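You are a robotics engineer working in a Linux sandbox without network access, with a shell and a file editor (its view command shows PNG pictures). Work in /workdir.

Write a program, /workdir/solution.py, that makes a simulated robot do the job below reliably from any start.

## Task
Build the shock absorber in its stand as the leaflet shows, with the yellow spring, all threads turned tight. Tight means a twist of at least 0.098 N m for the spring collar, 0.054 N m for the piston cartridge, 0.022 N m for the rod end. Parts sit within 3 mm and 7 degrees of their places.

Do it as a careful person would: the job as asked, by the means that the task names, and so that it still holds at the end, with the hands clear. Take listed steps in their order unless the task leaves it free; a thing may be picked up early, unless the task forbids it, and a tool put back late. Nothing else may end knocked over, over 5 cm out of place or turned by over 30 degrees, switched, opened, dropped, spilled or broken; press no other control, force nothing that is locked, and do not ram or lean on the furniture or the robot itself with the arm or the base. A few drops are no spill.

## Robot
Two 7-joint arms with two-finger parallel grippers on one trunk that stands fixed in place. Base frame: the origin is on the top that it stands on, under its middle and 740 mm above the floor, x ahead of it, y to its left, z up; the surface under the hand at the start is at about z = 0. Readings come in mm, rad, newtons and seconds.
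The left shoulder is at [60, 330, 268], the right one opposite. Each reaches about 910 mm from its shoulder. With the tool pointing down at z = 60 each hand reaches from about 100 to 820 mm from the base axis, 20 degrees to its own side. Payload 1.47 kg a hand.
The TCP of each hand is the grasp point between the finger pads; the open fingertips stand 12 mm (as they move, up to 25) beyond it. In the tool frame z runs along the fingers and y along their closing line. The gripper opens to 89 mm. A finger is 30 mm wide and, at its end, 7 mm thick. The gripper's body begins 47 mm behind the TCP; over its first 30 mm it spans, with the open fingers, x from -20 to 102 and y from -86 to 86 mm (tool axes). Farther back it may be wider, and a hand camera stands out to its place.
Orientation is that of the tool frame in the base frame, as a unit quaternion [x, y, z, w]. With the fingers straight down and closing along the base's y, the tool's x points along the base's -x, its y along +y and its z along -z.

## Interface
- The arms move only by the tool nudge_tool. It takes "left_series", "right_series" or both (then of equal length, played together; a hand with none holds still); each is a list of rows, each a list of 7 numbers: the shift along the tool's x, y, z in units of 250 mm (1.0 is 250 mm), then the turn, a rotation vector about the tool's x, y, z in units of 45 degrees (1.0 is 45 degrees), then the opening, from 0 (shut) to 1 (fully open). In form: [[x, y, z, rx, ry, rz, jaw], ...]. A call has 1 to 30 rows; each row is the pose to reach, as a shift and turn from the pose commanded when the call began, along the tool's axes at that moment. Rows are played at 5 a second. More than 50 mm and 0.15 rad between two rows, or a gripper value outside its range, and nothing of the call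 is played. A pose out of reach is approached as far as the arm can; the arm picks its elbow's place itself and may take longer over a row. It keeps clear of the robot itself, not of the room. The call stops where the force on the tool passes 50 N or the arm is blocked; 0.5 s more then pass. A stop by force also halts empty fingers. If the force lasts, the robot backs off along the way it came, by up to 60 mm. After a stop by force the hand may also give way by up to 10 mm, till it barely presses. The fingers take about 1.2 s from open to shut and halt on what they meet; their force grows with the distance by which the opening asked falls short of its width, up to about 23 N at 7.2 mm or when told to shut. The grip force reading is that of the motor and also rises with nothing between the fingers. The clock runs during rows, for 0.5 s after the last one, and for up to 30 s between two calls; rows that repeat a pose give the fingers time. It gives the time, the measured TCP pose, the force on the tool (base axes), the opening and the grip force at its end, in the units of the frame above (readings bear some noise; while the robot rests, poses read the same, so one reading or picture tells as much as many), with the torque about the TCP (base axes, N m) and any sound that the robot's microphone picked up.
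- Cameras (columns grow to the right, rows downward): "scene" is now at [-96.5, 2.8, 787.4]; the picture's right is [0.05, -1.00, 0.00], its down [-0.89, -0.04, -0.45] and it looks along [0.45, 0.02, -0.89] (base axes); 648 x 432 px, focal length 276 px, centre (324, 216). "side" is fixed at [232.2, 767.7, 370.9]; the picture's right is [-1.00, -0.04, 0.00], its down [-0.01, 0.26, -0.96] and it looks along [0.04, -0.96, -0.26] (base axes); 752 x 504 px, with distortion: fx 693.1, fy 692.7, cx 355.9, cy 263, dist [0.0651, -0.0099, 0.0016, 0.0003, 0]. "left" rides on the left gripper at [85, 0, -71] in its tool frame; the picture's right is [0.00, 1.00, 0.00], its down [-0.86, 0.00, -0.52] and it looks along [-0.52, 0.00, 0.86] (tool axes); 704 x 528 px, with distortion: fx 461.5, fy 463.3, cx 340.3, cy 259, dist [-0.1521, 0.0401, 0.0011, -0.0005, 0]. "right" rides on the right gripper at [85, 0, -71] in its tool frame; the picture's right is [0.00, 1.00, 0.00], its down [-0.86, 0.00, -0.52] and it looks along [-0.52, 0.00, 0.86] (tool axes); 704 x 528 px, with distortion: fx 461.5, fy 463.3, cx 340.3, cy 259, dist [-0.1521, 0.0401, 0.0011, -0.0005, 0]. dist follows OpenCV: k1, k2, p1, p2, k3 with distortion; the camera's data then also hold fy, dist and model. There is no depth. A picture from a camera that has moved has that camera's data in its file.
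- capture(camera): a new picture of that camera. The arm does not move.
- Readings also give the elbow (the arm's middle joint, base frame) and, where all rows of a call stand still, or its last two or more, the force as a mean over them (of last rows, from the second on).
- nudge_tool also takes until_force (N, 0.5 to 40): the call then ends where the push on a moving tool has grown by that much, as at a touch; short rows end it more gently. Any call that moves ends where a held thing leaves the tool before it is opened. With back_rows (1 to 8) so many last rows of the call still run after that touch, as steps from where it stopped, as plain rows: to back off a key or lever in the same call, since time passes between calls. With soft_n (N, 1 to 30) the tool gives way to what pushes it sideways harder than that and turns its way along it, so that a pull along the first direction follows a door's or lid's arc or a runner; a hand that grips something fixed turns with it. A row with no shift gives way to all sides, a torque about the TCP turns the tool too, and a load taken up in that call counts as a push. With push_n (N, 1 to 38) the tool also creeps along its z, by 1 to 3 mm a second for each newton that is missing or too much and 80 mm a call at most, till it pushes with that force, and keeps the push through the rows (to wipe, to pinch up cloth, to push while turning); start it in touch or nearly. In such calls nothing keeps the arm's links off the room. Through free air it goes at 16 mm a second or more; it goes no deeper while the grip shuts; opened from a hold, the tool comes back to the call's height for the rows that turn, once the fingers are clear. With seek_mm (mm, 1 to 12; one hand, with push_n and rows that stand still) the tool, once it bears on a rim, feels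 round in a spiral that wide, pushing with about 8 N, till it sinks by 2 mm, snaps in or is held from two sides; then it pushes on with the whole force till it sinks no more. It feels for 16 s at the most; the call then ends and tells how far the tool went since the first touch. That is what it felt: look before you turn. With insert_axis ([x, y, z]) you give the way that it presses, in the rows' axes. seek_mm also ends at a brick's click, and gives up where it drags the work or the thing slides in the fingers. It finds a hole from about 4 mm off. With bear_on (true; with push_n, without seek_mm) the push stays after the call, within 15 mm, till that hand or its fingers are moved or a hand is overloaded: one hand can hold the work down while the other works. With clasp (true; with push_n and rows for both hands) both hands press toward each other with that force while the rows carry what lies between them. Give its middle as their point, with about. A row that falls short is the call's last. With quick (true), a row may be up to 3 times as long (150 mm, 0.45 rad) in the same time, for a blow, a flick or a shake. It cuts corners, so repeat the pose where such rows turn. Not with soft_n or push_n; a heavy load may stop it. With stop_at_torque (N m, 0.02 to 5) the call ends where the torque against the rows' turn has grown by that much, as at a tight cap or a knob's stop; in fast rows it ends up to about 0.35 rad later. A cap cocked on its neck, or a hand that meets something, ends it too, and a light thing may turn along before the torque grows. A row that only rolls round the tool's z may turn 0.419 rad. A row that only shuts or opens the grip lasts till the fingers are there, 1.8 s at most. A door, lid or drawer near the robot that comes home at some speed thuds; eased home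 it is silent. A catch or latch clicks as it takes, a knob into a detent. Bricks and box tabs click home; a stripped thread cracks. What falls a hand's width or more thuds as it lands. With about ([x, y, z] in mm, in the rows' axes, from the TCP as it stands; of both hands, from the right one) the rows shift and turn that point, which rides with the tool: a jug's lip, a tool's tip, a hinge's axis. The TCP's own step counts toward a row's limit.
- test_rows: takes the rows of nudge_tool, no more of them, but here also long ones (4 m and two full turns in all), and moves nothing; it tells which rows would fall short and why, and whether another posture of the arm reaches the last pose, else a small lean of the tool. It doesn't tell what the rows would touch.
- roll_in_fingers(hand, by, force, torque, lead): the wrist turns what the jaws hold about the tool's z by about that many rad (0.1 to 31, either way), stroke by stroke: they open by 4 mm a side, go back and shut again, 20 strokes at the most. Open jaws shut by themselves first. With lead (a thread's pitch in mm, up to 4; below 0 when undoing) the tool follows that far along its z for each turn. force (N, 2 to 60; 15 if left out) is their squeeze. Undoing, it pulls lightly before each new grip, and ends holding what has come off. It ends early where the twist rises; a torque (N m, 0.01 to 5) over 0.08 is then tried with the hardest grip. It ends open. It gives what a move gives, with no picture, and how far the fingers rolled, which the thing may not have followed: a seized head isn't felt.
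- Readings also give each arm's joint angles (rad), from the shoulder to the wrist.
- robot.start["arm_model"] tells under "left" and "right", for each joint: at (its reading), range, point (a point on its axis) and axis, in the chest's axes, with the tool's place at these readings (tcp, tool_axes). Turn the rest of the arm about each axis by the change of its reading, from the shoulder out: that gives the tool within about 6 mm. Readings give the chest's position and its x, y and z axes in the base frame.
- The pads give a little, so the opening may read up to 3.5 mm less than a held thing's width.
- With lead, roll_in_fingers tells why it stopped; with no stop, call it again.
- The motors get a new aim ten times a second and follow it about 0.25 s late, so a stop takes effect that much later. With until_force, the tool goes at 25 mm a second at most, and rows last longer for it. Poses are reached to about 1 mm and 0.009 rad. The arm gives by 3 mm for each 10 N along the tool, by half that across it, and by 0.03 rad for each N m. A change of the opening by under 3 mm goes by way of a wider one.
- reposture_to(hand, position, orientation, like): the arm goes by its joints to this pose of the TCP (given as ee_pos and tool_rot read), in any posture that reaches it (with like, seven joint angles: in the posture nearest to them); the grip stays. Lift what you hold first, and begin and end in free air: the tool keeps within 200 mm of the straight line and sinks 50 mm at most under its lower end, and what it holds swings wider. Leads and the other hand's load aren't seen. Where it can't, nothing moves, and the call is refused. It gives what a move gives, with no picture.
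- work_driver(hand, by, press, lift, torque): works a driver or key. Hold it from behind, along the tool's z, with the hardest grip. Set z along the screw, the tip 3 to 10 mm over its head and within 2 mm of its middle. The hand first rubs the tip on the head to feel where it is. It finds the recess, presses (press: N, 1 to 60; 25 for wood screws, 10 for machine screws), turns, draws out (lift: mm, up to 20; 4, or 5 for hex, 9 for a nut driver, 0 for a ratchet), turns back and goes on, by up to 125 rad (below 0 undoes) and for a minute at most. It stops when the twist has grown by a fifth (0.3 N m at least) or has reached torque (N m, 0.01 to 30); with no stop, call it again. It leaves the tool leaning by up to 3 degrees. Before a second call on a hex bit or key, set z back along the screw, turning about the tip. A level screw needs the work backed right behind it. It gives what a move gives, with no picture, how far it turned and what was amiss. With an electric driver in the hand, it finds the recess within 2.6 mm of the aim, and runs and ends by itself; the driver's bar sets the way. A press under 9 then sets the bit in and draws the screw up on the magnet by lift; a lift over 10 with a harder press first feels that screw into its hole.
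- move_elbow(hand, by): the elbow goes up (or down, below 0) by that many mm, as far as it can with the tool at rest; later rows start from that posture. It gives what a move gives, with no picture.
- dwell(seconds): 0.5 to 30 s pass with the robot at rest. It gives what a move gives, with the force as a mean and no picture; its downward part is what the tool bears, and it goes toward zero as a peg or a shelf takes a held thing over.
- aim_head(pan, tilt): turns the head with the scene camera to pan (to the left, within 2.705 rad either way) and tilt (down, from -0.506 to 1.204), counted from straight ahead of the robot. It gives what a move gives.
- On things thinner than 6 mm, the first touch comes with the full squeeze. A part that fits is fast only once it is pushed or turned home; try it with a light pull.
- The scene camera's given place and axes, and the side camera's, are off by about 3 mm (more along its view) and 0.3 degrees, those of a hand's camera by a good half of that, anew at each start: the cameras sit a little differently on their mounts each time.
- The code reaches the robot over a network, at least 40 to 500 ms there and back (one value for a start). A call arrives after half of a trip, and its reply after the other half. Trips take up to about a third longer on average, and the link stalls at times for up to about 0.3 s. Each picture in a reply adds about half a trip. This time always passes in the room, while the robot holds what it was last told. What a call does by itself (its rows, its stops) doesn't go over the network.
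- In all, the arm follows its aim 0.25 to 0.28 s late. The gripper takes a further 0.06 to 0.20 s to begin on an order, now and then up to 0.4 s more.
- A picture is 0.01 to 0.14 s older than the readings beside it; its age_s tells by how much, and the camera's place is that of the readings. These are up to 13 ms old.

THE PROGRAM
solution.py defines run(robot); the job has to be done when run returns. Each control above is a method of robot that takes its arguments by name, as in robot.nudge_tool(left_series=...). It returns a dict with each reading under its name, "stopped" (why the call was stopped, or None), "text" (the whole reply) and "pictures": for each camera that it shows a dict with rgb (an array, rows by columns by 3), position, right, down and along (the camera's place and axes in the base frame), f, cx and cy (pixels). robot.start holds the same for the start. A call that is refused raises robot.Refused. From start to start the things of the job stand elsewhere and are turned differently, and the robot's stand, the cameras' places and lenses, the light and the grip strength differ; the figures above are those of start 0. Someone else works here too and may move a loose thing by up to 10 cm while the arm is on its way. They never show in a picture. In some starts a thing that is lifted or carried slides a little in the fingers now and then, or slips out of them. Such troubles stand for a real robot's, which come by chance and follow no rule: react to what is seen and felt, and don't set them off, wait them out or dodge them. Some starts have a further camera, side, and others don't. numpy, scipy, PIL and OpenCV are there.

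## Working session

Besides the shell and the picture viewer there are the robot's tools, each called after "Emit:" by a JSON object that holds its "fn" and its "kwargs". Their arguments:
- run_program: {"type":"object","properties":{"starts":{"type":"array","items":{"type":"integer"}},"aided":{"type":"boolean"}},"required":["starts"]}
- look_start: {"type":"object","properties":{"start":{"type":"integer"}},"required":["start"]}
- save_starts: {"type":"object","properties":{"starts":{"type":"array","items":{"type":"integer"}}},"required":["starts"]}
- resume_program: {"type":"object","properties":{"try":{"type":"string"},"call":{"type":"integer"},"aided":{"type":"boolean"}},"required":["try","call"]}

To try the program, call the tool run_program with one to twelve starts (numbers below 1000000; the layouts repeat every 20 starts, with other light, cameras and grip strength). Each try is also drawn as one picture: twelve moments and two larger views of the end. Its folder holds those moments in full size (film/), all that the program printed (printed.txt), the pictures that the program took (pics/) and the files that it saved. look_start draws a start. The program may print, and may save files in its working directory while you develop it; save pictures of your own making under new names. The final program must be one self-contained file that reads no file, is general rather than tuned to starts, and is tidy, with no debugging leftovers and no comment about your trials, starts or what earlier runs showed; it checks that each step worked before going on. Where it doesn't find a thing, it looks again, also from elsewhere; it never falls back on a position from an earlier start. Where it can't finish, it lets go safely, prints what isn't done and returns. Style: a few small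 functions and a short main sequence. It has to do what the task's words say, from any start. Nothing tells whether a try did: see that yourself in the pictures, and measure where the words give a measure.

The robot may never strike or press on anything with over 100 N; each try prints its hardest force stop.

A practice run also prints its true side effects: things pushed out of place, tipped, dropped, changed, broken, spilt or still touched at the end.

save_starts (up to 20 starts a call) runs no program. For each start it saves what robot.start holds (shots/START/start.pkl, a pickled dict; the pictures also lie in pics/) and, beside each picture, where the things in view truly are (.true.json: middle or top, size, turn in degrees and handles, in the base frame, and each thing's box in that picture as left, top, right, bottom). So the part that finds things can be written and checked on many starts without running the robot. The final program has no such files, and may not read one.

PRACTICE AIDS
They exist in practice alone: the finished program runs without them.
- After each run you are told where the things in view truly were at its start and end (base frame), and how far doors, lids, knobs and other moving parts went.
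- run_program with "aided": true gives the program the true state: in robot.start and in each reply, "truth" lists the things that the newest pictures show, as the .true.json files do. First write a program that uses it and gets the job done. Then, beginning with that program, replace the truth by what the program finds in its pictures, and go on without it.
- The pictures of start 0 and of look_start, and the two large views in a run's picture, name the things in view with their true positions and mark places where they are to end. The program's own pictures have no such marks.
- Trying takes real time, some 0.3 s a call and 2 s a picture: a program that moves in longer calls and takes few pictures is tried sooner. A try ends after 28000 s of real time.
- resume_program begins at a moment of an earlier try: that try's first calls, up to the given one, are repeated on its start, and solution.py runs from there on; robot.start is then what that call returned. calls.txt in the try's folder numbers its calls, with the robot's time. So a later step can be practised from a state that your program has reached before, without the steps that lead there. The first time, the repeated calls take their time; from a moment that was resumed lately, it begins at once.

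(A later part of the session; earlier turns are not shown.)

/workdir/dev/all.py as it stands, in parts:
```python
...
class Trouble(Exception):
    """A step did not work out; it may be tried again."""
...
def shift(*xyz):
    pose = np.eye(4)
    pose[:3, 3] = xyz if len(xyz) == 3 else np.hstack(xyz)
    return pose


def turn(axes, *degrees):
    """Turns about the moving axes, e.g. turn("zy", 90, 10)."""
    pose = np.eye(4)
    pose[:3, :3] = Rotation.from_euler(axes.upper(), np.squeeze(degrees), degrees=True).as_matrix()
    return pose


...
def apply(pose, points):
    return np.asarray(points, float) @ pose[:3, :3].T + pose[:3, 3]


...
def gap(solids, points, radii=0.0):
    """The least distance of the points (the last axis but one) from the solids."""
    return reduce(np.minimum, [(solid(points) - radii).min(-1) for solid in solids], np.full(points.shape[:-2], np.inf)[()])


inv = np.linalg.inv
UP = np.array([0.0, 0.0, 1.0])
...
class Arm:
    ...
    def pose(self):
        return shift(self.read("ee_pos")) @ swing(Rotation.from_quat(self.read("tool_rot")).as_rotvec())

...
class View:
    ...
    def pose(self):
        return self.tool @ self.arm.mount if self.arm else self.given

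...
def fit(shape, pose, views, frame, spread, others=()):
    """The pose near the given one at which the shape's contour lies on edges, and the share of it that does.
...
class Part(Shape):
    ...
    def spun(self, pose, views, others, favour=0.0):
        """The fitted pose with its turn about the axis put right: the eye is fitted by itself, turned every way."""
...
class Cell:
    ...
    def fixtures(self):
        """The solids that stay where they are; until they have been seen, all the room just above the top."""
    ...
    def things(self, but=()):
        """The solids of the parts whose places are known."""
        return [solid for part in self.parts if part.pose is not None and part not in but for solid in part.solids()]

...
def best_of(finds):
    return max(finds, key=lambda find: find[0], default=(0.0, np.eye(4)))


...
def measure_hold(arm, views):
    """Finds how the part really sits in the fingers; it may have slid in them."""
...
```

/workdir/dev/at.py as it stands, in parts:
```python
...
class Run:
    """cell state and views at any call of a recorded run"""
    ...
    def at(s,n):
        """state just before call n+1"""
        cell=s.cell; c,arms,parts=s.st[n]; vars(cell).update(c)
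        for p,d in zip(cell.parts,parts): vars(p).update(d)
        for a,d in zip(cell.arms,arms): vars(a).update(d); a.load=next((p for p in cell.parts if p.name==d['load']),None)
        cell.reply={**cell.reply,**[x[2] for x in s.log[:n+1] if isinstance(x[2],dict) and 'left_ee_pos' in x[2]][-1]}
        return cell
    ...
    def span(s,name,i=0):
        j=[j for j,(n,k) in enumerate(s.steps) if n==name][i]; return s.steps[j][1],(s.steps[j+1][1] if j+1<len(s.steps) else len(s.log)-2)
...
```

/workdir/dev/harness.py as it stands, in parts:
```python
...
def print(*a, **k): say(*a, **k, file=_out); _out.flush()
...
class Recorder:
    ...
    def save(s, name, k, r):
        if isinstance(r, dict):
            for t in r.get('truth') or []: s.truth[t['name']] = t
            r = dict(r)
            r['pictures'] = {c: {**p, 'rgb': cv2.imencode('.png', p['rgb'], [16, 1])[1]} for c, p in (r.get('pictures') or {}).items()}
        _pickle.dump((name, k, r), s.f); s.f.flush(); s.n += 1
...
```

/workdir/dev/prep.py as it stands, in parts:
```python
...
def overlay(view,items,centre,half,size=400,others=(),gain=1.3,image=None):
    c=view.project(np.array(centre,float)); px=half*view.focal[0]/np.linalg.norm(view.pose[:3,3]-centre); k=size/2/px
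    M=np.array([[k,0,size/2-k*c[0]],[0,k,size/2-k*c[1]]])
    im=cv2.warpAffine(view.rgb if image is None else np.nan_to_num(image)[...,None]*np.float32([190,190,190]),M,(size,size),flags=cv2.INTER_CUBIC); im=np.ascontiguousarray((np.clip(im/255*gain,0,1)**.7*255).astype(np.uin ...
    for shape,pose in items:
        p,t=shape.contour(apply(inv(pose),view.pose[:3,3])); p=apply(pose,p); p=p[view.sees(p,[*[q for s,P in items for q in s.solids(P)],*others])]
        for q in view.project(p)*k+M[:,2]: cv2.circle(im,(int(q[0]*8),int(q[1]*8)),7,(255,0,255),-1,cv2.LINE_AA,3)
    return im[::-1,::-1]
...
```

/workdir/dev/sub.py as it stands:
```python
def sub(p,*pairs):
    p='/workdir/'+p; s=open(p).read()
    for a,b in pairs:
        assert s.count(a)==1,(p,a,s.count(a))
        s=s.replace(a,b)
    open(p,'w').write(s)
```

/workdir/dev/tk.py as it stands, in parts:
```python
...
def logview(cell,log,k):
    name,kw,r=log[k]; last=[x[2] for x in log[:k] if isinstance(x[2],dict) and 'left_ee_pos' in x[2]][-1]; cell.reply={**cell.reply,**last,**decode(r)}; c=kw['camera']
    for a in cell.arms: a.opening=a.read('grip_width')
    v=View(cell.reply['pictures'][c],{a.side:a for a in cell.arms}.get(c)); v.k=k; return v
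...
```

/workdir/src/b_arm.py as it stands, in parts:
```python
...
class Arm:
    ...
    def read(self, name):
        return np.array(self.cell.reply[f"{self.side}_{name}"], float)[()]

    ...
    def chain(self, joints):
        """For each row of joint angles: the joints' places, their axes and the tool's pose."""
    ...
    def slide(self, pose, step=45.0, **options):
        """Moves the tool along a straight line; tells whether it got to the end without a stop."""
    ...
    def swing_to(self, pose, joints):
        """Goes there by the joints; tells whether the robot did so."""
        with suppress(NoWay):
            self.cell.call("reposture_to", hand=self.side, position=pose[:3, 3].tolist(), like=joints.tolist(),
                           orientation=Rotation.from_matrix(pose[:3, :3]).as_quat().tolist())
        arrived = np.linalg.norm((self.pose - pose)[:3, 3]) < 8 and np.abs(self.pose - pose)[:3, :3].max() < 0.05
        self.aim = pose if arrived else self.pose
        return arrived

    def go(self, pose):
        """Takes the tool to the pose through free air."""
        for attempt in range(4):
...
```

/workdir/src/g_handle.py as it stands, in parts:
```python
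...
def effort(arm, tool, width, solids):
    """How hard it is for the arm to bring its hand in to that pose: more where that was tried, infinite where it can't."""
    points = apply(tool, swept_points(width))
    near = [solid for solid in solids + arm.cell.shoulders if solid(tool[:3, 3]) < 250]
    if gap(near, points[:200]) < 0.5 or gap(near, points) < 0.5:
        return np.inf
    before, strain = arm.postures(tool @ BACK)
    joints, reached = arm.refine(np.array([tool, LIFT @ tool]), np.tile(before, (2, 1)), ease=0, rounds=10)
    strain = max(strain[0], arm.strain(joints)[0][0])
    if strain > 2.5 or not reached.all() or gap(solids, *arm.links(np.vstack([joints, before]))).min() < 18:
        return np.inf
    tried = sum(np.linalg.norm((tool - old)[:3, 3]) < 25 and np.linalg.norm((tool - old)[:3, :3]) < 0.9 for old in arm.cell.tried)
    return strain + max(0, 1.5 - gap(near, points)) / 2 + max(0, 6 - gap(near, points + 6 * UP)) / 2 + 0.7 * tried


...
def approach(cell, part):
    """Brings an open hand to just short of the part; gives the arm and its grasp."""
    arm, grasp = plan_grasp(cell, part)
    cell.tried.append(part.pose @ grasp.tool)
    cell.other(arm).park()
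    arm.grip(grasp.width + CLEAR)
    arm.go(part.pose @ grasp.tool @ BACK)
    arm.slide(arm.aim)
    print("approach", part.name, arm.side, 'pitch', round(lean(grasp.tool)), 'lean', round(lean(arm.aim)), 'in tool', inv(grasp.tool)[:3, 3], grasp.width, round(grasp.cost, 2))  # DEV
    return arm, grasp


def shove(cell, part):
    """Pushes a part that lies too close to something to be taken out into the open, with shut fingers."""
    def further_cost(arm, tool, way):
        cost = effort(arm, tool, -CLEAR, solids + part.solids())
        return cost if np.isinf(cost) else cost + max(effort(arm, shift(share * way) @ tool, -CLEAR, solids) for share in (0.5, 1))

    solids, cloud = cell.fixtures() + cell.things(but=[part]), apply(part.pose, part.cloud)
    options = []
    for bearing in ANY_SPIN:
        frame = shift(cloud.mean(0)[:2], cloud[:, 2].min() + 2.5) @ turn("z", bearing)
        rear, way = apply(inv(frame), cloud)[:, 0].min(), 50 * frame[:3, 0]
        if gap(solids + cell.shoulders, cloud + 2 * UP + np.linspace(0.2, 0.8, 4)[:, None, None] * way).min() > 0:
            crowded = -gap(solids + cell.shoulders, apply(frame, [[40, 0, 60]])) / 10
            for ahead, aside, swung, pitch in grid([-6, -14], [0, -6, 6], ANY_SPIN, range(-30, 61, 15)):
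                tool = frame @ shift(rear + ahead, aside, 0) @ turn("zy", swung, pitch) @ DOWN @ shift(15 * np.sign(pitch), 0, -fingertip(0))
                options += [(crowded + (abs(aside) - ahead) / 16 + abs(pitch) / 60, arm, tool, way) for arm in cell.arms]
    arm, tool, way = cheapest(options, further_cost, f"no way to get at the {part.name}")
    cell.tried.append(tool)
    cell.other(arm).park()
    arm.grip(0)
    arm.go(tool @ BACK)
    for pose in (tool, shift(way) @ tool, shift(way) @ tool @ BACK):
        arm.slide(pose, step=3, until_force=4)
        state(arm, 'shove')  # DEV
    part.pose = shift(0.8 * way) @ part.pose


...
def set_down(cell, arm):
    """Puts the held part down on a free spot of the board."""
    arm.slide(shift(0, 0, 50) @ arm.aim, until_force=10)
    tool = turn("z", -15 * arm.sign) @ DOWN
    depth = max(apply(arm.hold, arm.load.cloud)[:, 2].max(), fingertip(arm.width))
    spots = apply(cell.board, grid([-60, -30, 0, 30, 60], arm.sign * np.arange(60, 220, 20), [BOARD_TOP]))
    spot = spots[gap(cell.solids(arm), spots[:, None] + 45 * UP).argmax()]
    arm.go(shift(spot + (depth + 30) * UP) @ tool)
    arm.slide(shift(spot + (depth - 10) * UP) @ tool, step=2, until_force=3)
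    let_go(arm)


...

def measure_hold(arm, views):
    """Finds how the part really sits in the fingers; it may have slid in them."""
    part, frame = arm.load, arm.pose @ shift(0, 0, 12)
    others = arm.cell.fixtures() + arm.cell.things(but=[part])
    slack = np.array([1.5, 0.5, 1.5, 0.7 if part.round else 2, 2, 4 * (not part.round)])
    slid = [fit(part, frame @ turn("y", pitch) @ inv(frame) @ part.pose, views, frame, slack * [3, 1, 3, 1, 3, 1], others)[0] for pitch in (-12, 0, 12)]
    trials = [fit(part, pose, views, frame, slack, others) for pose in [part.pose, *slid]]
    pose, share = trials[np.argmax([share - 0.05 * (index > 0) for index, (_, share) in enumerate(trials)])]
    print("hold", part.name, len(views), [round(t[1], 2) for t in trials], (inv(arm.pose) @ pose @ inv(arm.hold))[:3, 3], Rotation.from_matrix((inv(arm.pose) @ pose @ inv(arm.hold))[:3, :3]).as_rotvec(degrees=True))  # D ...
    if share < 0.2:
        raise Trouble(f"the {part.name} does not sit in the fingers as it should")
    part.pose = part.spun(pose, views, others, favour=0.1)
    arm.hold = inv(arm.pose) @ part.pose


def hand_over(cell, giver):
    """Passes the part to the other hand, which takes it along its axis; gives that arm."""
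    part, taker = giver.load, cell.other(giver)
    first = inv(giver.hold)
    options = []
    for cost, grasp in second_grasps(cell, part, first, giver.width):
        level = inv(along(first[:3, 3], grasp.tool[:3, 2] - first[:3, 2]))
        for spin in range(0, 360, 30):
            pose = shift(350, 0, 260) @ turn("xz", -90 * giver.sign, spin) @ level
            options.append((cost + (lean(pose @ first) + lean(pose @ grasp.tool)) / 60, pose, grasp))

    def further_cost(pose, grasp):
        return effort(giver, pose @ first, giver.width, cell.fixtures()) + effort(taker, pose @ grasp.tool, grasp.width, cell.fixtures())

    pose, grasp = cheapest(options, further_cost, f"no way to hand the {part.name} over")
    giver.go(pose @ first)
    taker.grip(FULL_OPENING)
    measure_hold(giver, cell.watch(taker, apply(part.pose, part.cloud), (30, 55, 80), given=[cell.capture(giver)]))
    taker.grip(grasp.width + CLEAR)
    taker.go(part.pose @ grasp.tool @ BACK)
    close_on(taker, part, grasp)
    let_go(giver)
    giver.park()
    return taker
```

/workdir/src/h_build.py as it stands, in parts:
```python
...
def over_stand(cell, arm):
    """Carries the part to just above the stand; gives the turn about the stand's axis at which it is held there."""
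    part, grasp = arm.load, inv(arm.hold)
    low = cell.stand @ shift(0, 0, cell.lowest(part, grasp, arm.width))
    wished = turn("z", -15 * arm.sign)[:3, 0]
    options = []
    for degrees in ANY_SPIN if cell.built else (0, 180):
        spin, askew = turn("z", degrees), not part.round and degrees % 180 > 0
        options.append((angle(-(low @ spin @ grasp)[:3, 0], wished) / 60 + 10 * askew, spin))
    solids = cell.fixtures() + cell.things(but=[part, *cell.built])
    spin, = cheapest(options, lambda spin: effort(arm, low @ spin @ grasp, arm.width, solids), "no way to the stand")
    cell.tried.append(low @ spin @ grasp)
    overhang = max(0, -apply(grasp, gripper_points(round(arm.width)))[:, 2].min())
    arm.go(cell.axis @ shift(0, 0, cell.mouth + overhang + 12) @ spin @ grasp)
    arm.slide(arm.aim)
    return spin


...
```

View /workdir/dev/m.png

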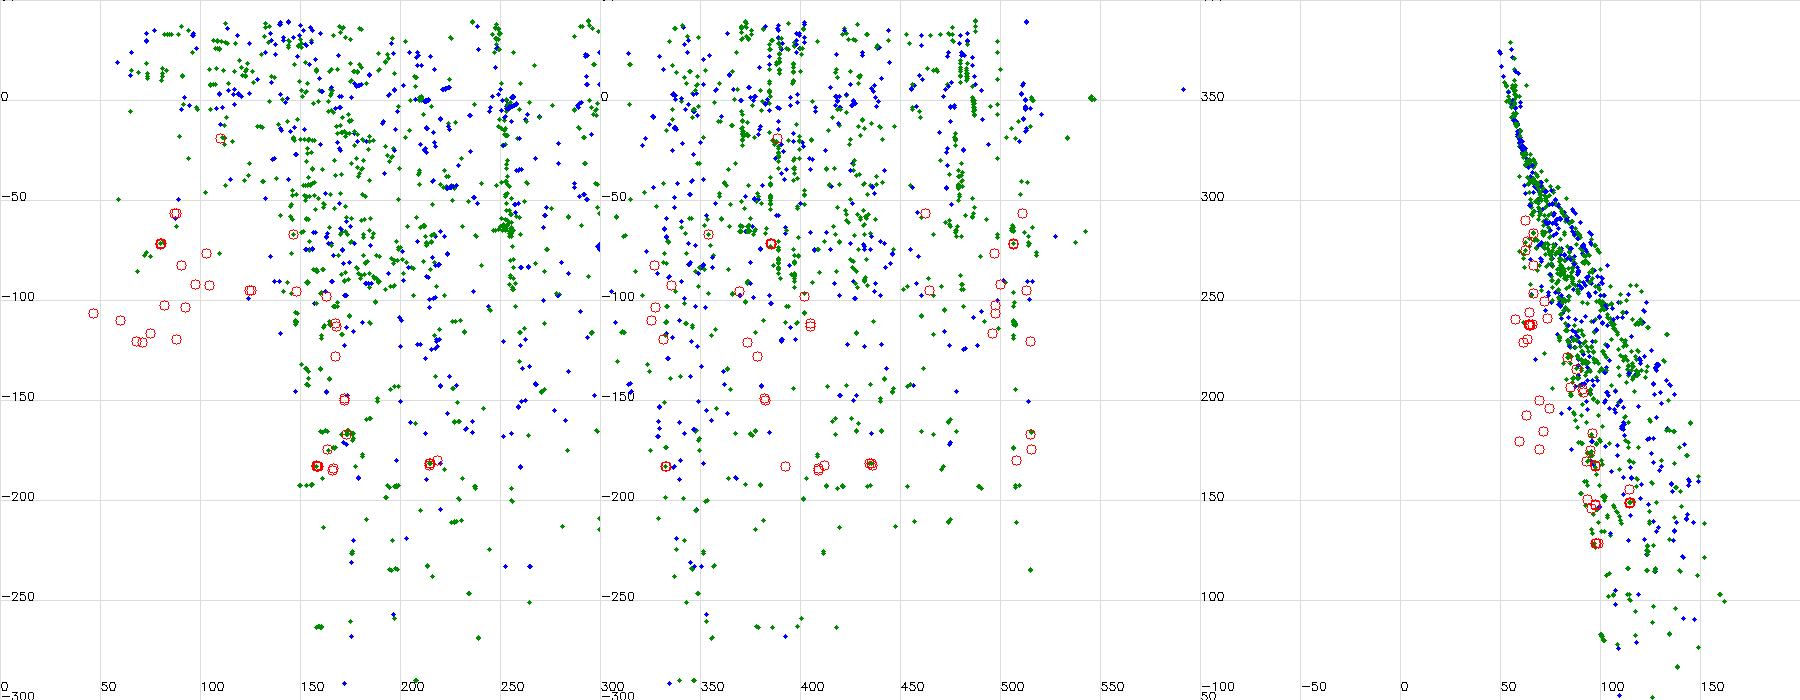

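```bash
cd /workdir/dev; export OMP_NUM_THREADS=1; cat > t_hold4.py <<'E'
from at import *
import builtins; P=builtins.print
R=Run(sys.argv[1]); lo,hi=R.span(sys.argv[2],int(sys.argv[3])); half=float(sys.argv[4])
caps=[k for k in R.caps if lo<k<hi]; P(caps); ims=[]
for i,k in enumerate(caps):
    cell=R.at(k); arms=[a for a in cell.arms if a.load]
    if not arms or R.log[k][1]['camera']!=arms[0].side: continue
    ks=caps[i:i+3]; vs=[logview(cell,R.log,j) for j in ks]; cell=R.at(ks[-1]); arm=next(a for a in cell.arms if a.load); part=arm.load; before=part.pose.copy(); o=cell.fixtures()+cell.things([part])
    try: measure_hold(arm,vs)
    except Trouble as e: P(e)
    ims+=[overlay(v,[(part,before)],apply(before,[0,0,part.length/2]),half,560,o) for v in vs]
save('m.png',ims,3)
E
python t_hold4.py 032_start74 'shock body' 0 50
```

```text
[68, 71, 74, 78, 86, 89, 92, 106, 109, 113, 127, 131]
hold shock body 3 [0.21, 0.17, 0.23, 0.19] [ 0.33  0.09 -0.32] [ 0.06 -0.33 -0.04]
hold shock body 3 [0.1, 0.15, 0.12, 0.09] [ 1.23  0.23 -2.12] [0.2  2.16 0.35]
the shock body does not sit in the fingers as it should
```

View /workdir/dev/m.png

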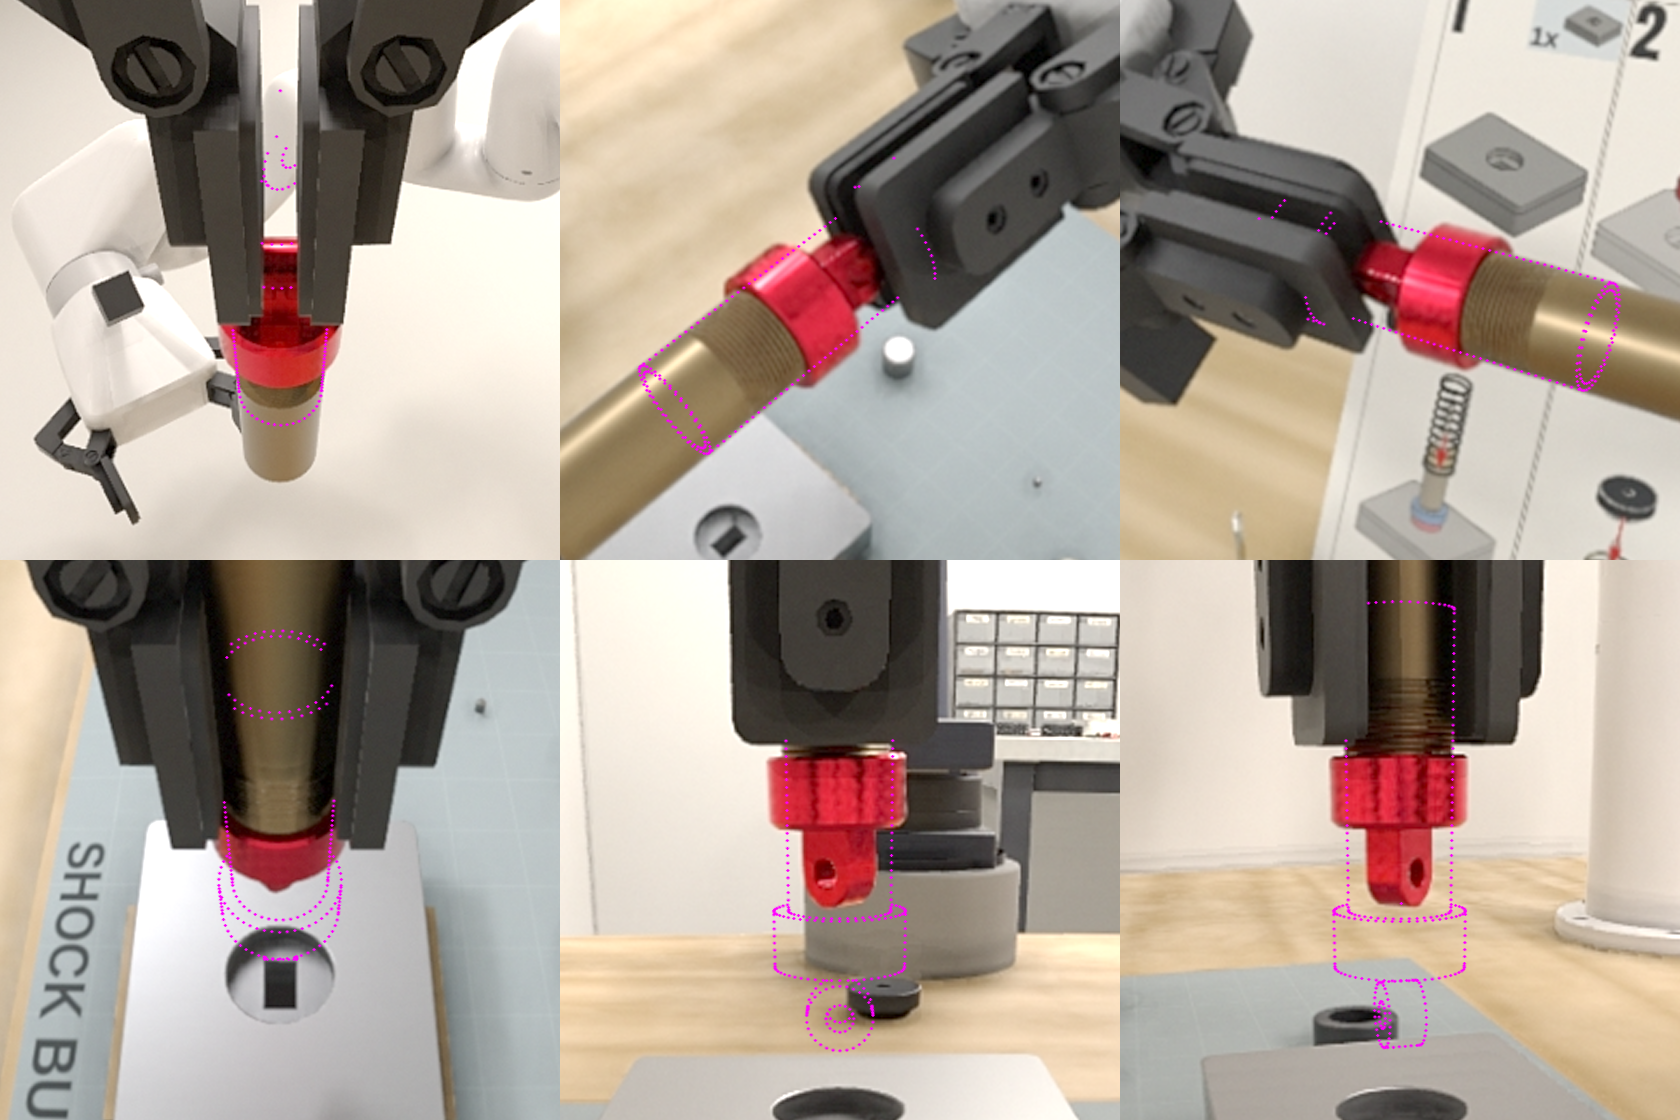

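```bash
cd /workdir && cat > /tmp/e4.py <<'E'
import sys; sys.path.insert(0,'/workdir/dev')
from sub import sub
s=open('/workdir/src/g_handle.py').read()
a=s.index('def measure_hold'); b=s.index('def hand_over')
s=s[:a]+'''def measure_hold(arm, views):
    """Finds how the part really sits in the fingers; it may have tipped or slid in them."""
    def moved(change, doubt):
        rough, _ = fit(part, frame @ change @ inv(frame) @ part.pose, views, frame, slack * [3, 1, 3, 1, 3, 1], others)
        pose, share = fit(part, rough, views, frame, slack, others)
        return share - doubt, pose

    part, frame = arm.load, arm.pose @ shift(0, 0, 12)
    others = arm.cell.fixtures() + arm.cell.things(but=[part])
    slack = np.array([1.5, 0.5, 1.5, 0.7 if part.round else 2, 2, 4 * (not part.round)])
    finds = [fit(part, part.pose, views, frame, slack, others)[::-1]] + [moved(turn("y", pitch), 0.05) for pitch in (-12, 0, 12)]
    if best_of(finds)[0] < 0.25:
        finds += [moved(shift(0, 0, way), 0.12) for way in range(-32, 41, 8)]
    share, pose = best_of(finds)
    print("hold", part.name, len(views), [round(t[0], 2) for t in finds], (inv(arm.pose) @ pose @ inv(arm.hold))[:3, 3], Rotation.from_matrix((inv(arm.pose) @ pose @ inv(arm.hold))[:3, :3]).as_rotvec(degrees=True))  # DEV
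    if share < 0.2:
        raise Trouble(f"the {part.name} does not sit in the fingers as it should")
    part.pose = part.spun(pose, views, others, favour=0.1)
    arm.hold = inv(arm.pose) @ part.pose


'''+s[b:]
open('/workdir/src/g_handle.py','w').write(s)
sub('src/g_handle.py',
('''(depth + 30) * UP''','''(depth + 45) * UP'''),
('''    tried = sum(np.linalg.norm((tool - old)[:3, 3]) < 25 and np.linalg.norm((tool - old)[:3, :3]) < 0.9 for old in arm.cell.tried)
    return strain + max(0, 1.5 - gap(near, points)) / 2 + max(0, 6 - gap(near, points + 6 * UP)) / 2 + 0.7 * tried
''','''    tried = sum(0.7 * (np.linalg.norm((tool - old)[:3, :3]) < 0.9) + 0.3 * (by is arm)
                for by, old in arm.cell.tried if np.linalg.norm((tool - old)[:3, 3]) < 25)
    return strain + max(0, 1.5 - gap(near, points)) / 2 + max(0, 6 - gap(near, points + 6 * UP)) / 2 + tried
'''),
('''cell.tried.append(part.pose @ grasp.tool)''','''cell.tried.append((arm, part.pose @ grasp.tool))'''),
('''cell.tried.append(tool)''','''cell.tried.append((arm, tool))'''))
sub('src/h_build.py',('''cell.tried.append(low @ spin @ grasp)''','''cell.tried.append((arm, low @ spin @ grasp))'''))
sub('src/b_arm.py',
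('''        """Goes there by the joints; tells whether the robot did so."""
        with suppress(NoWay):
''','''        """Goes there by the joints; if the robot refuses, in stages or by a short slide. Tells whether it arrived."""
        try:
'''),
('''.as_quat().tolist())
        arrived''','''.as_quat().tolist())
        except NoWay:
            halfway = (self.joints + joints) / 2
            if np.abs(joints - self.joints).max() > 0.5:
                return self.swing_to(self.chain(halfway[None])[2][0], halfway) and self.swing_to(pose, joints)
            self.slide(pose, until_force=6)
        arrived'''))
E
python /tmp/e4.py; cd dev; OMP_NUM_THREADS=1 python t_hold4.py 032_start74 'shock body' 0 50
```

```text
[68, 71, 74, 78, 86, 89, 92, 106, 109, 113, 127, 131]
hold shock body 3 [0.21, 0.12, 0.18, 0.14, 0.08, 0.15, 0.11, 0.09, 0.11, 0.1, 0.15, 0.42, 0.41, 0.17] [-0.79 -0.12 29.35] [-0.17  0.71  0.85]
hold shock body 3 [0.1, 0.1, 0.07, 0.04, 0.39, 0.33, 0.11, 0.1, 0.0, 0.01, 0.02, 0.11, 0.1, 0.1] [  0.87  -0.37 -26.27] [-0.4  -0.46 -1.63]
```

```bash
cd /workdir && ps aux | grep -c '[t]_.*\.py'; sed -n '/def swing_to/,/def park/p' src/b_arm.py; grep -n 'swing_to' src/*.py dev/t_mc.py | cut -c1-160; sed -n '/^def shove/,/^def set_down/p' src/g_handle.py
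```

```text
0
    def swing_to(self, pose, joints):
        """Goes there by the joints; if the robot refuses, in stages or by a short slide. Tells whether it arrived."""
        try:
            self.cell.call("reposture_to", hand=self.side, position=pose[:3, 3].tolist(), like=joints.tolist(),
                           orientation=Rotation.from_matrix(pose[:3, :3]).as_quat().tolist())
        except NoWay:
            halfway = (self.joints + joints) / 2
            if np.abs(joints - self.joints).max() > 0.5:
                return self.swing_to(self.chain(halfway[None])[2][0], halfway) and self.swing_to(pose, joints)
            self.slide(pose, until_force=6)
        arrived = np.linalg.norm((self.pose - pose)[:3, 3]) < 8 and np.abs(self.pose - pose)[:3, :3].max() < 0.05
        self.aim = pose if arrived else self.pose
        return arrived

    def go(self, pose):
        """Takes the tool to the pose through free air."""
        for attempt in range(4):
            routes = (route for detour in range(7) for route in self.routes(pose, detour))
            route = next(islice(routes, 2 * attempt, None), None)
            if route is None:
                break
            if all(self.swing_to(*station) for station in route):
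                return
        raise NoWay(f"the {self.side} arm found no way to its place")

    def park(self):
src/b_arm.py:199:    def swing_to(self, pose, joints):
src/b_arm.py:207:                return self.swing_to(self.chain(halfway[None])[2][0], halfway) and self.swing_to(pose, joints)
src/b_arm.py:220:            if all(self.swing_to(*station) for station in route):
src/e_cell.py:152:        arm.swing_to(raised, arm.refine(raised[None], arm.joints[None], ease=0)[0][0])
dev/t_mc.py:12:        a.swing_to=lambda p,j,a=a:(to_pose(cell,a,p,j),True)[1]
def shove(cell, part):
    """Pushes a part that lies too close to something to be taken out into the open, with shut fingers."""
    def further_cost(arm, tool, way):
        cost = effort(arm, tool, -CLEAR, solids + part.solids())
        return cost if np.isinf(cost) else cost + max(effort(arm, shift(share * way) @ tool, -CLEAR, solids) for share in (0.5, 1))

    solids, cloud = cell.fixtures() + cell.things(but=[part]), apply(part.pose, part.cloud)
    options = []
    for bearing in ANY_SPIN:
        frame = shift(cloud.mean(0)[:2], cloud[:, 2].min() + 2.5) @ turn("z", bearing)
        rear, way = apply(inv(frame), cloud)[:, 0].min(), 50 * frame[:3, 0]
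        if gap(solids + cell.shoulders, cloud + 2 * UP + np.linspace(0.2, 0.8, 4)[:, None, None] * way).min() > 0:
            crowded = -gap(solids + cell.shoulders, apply(frame, [[40, 0, 60]])) / 10
            for ahead, aside, swung, pitch in grid([-6, -14], [0, -6, 6], ANY_SPIN, range(-30, 61, 15)):
                tool = frame @ shift(rear + ahead, aside, 0) @ turn("zy", swung, pitch) @ DOWN @ shift(15 * np.sign(pitch), 0, -fingertip(0))
                options += [(crowded + (abs(aside) - ahead) / 16 + abs(pitch) / 60, arm, tool, way) for arm in cell.arms]
    arm, tool, way = cheapest(options, further_cost, f"no way to get at the {part.name}")
    cell.tried.append((arm, tool))
    cell.other(arm).park()
    arm.grip(0)
    arm.go(tool @ BACK)
    for pose in (tool, shift(way) @ tool, shift(way) @ tool @ BACK):
        arm.slide(pose, step=3, until_force=4)
        state(arm, 'shove')  # DEV
    part.pose = shift(0.8 * way) @ part.pose


def pick(cell, part, may_shove):
    """Picks the loose part up, after a last look that it has not been moved; gives the arm that holds it."""
    try:
        arm, grasp = approach(cell, part)
    except NoWay:
        if may_shove:
            shove(cell, part)
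        raise
    views, others = [cell.capture(arm)], cell.fixtures() + cell.things(but=[part])
    pose, share = fit(part, part.pose, views, shift(part.pose[:3, 3]), [1.5, 1.5, 0, 0, 0, 0], others)
    print("last look", round(share, 2), round(contrast(part, pose[None], views, others)[0], 2), (pose - part.pose)[:3, 3])  # DEV
    if share + contrast(part, pose[None], views, others)[0] < 0.55 or np.linalg.norm((pose - part.pose)[:3, 3]) > 3:
        raise Trouble(f"the {part.name} is no longer where it was")
    close_on(arm, part, grasp)
    state(arm, 'closed')  # DEV
    arm.slide(LIFT @ arm.aim, step=8)
    return arm if np.isfinite(putting_cost(cell, part, grasp)) else hand_over(cell, arm)


def set_down(cell, arm):
```

```bash
cd /workdir; wc -l src/*.py; cat build.sh
```

```text
  114 src/a_geometry.py
  226 src/b_arm.py
  191 src/c_view.py
  103 src/d_fit.py
   99 src/d_parts.py
  248 src/e_cell.py
  189 src/f_find.py
  262 src/g_handle.py
  209 src/h_build.py
   17 src/i_main.py
 1658 total
#!/bin/bash
# build.sh [experiment.py]: without argument the final program
cd /workdir
if [ -z "$1" ]; then cat src/*.py | grep -v '# DEV$' > solution.py; else cat src/*.py dev/state.py dev/harness.py "$1" > solution.py; fi
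python -m py_compile solution.py && wc -l solution.py
```

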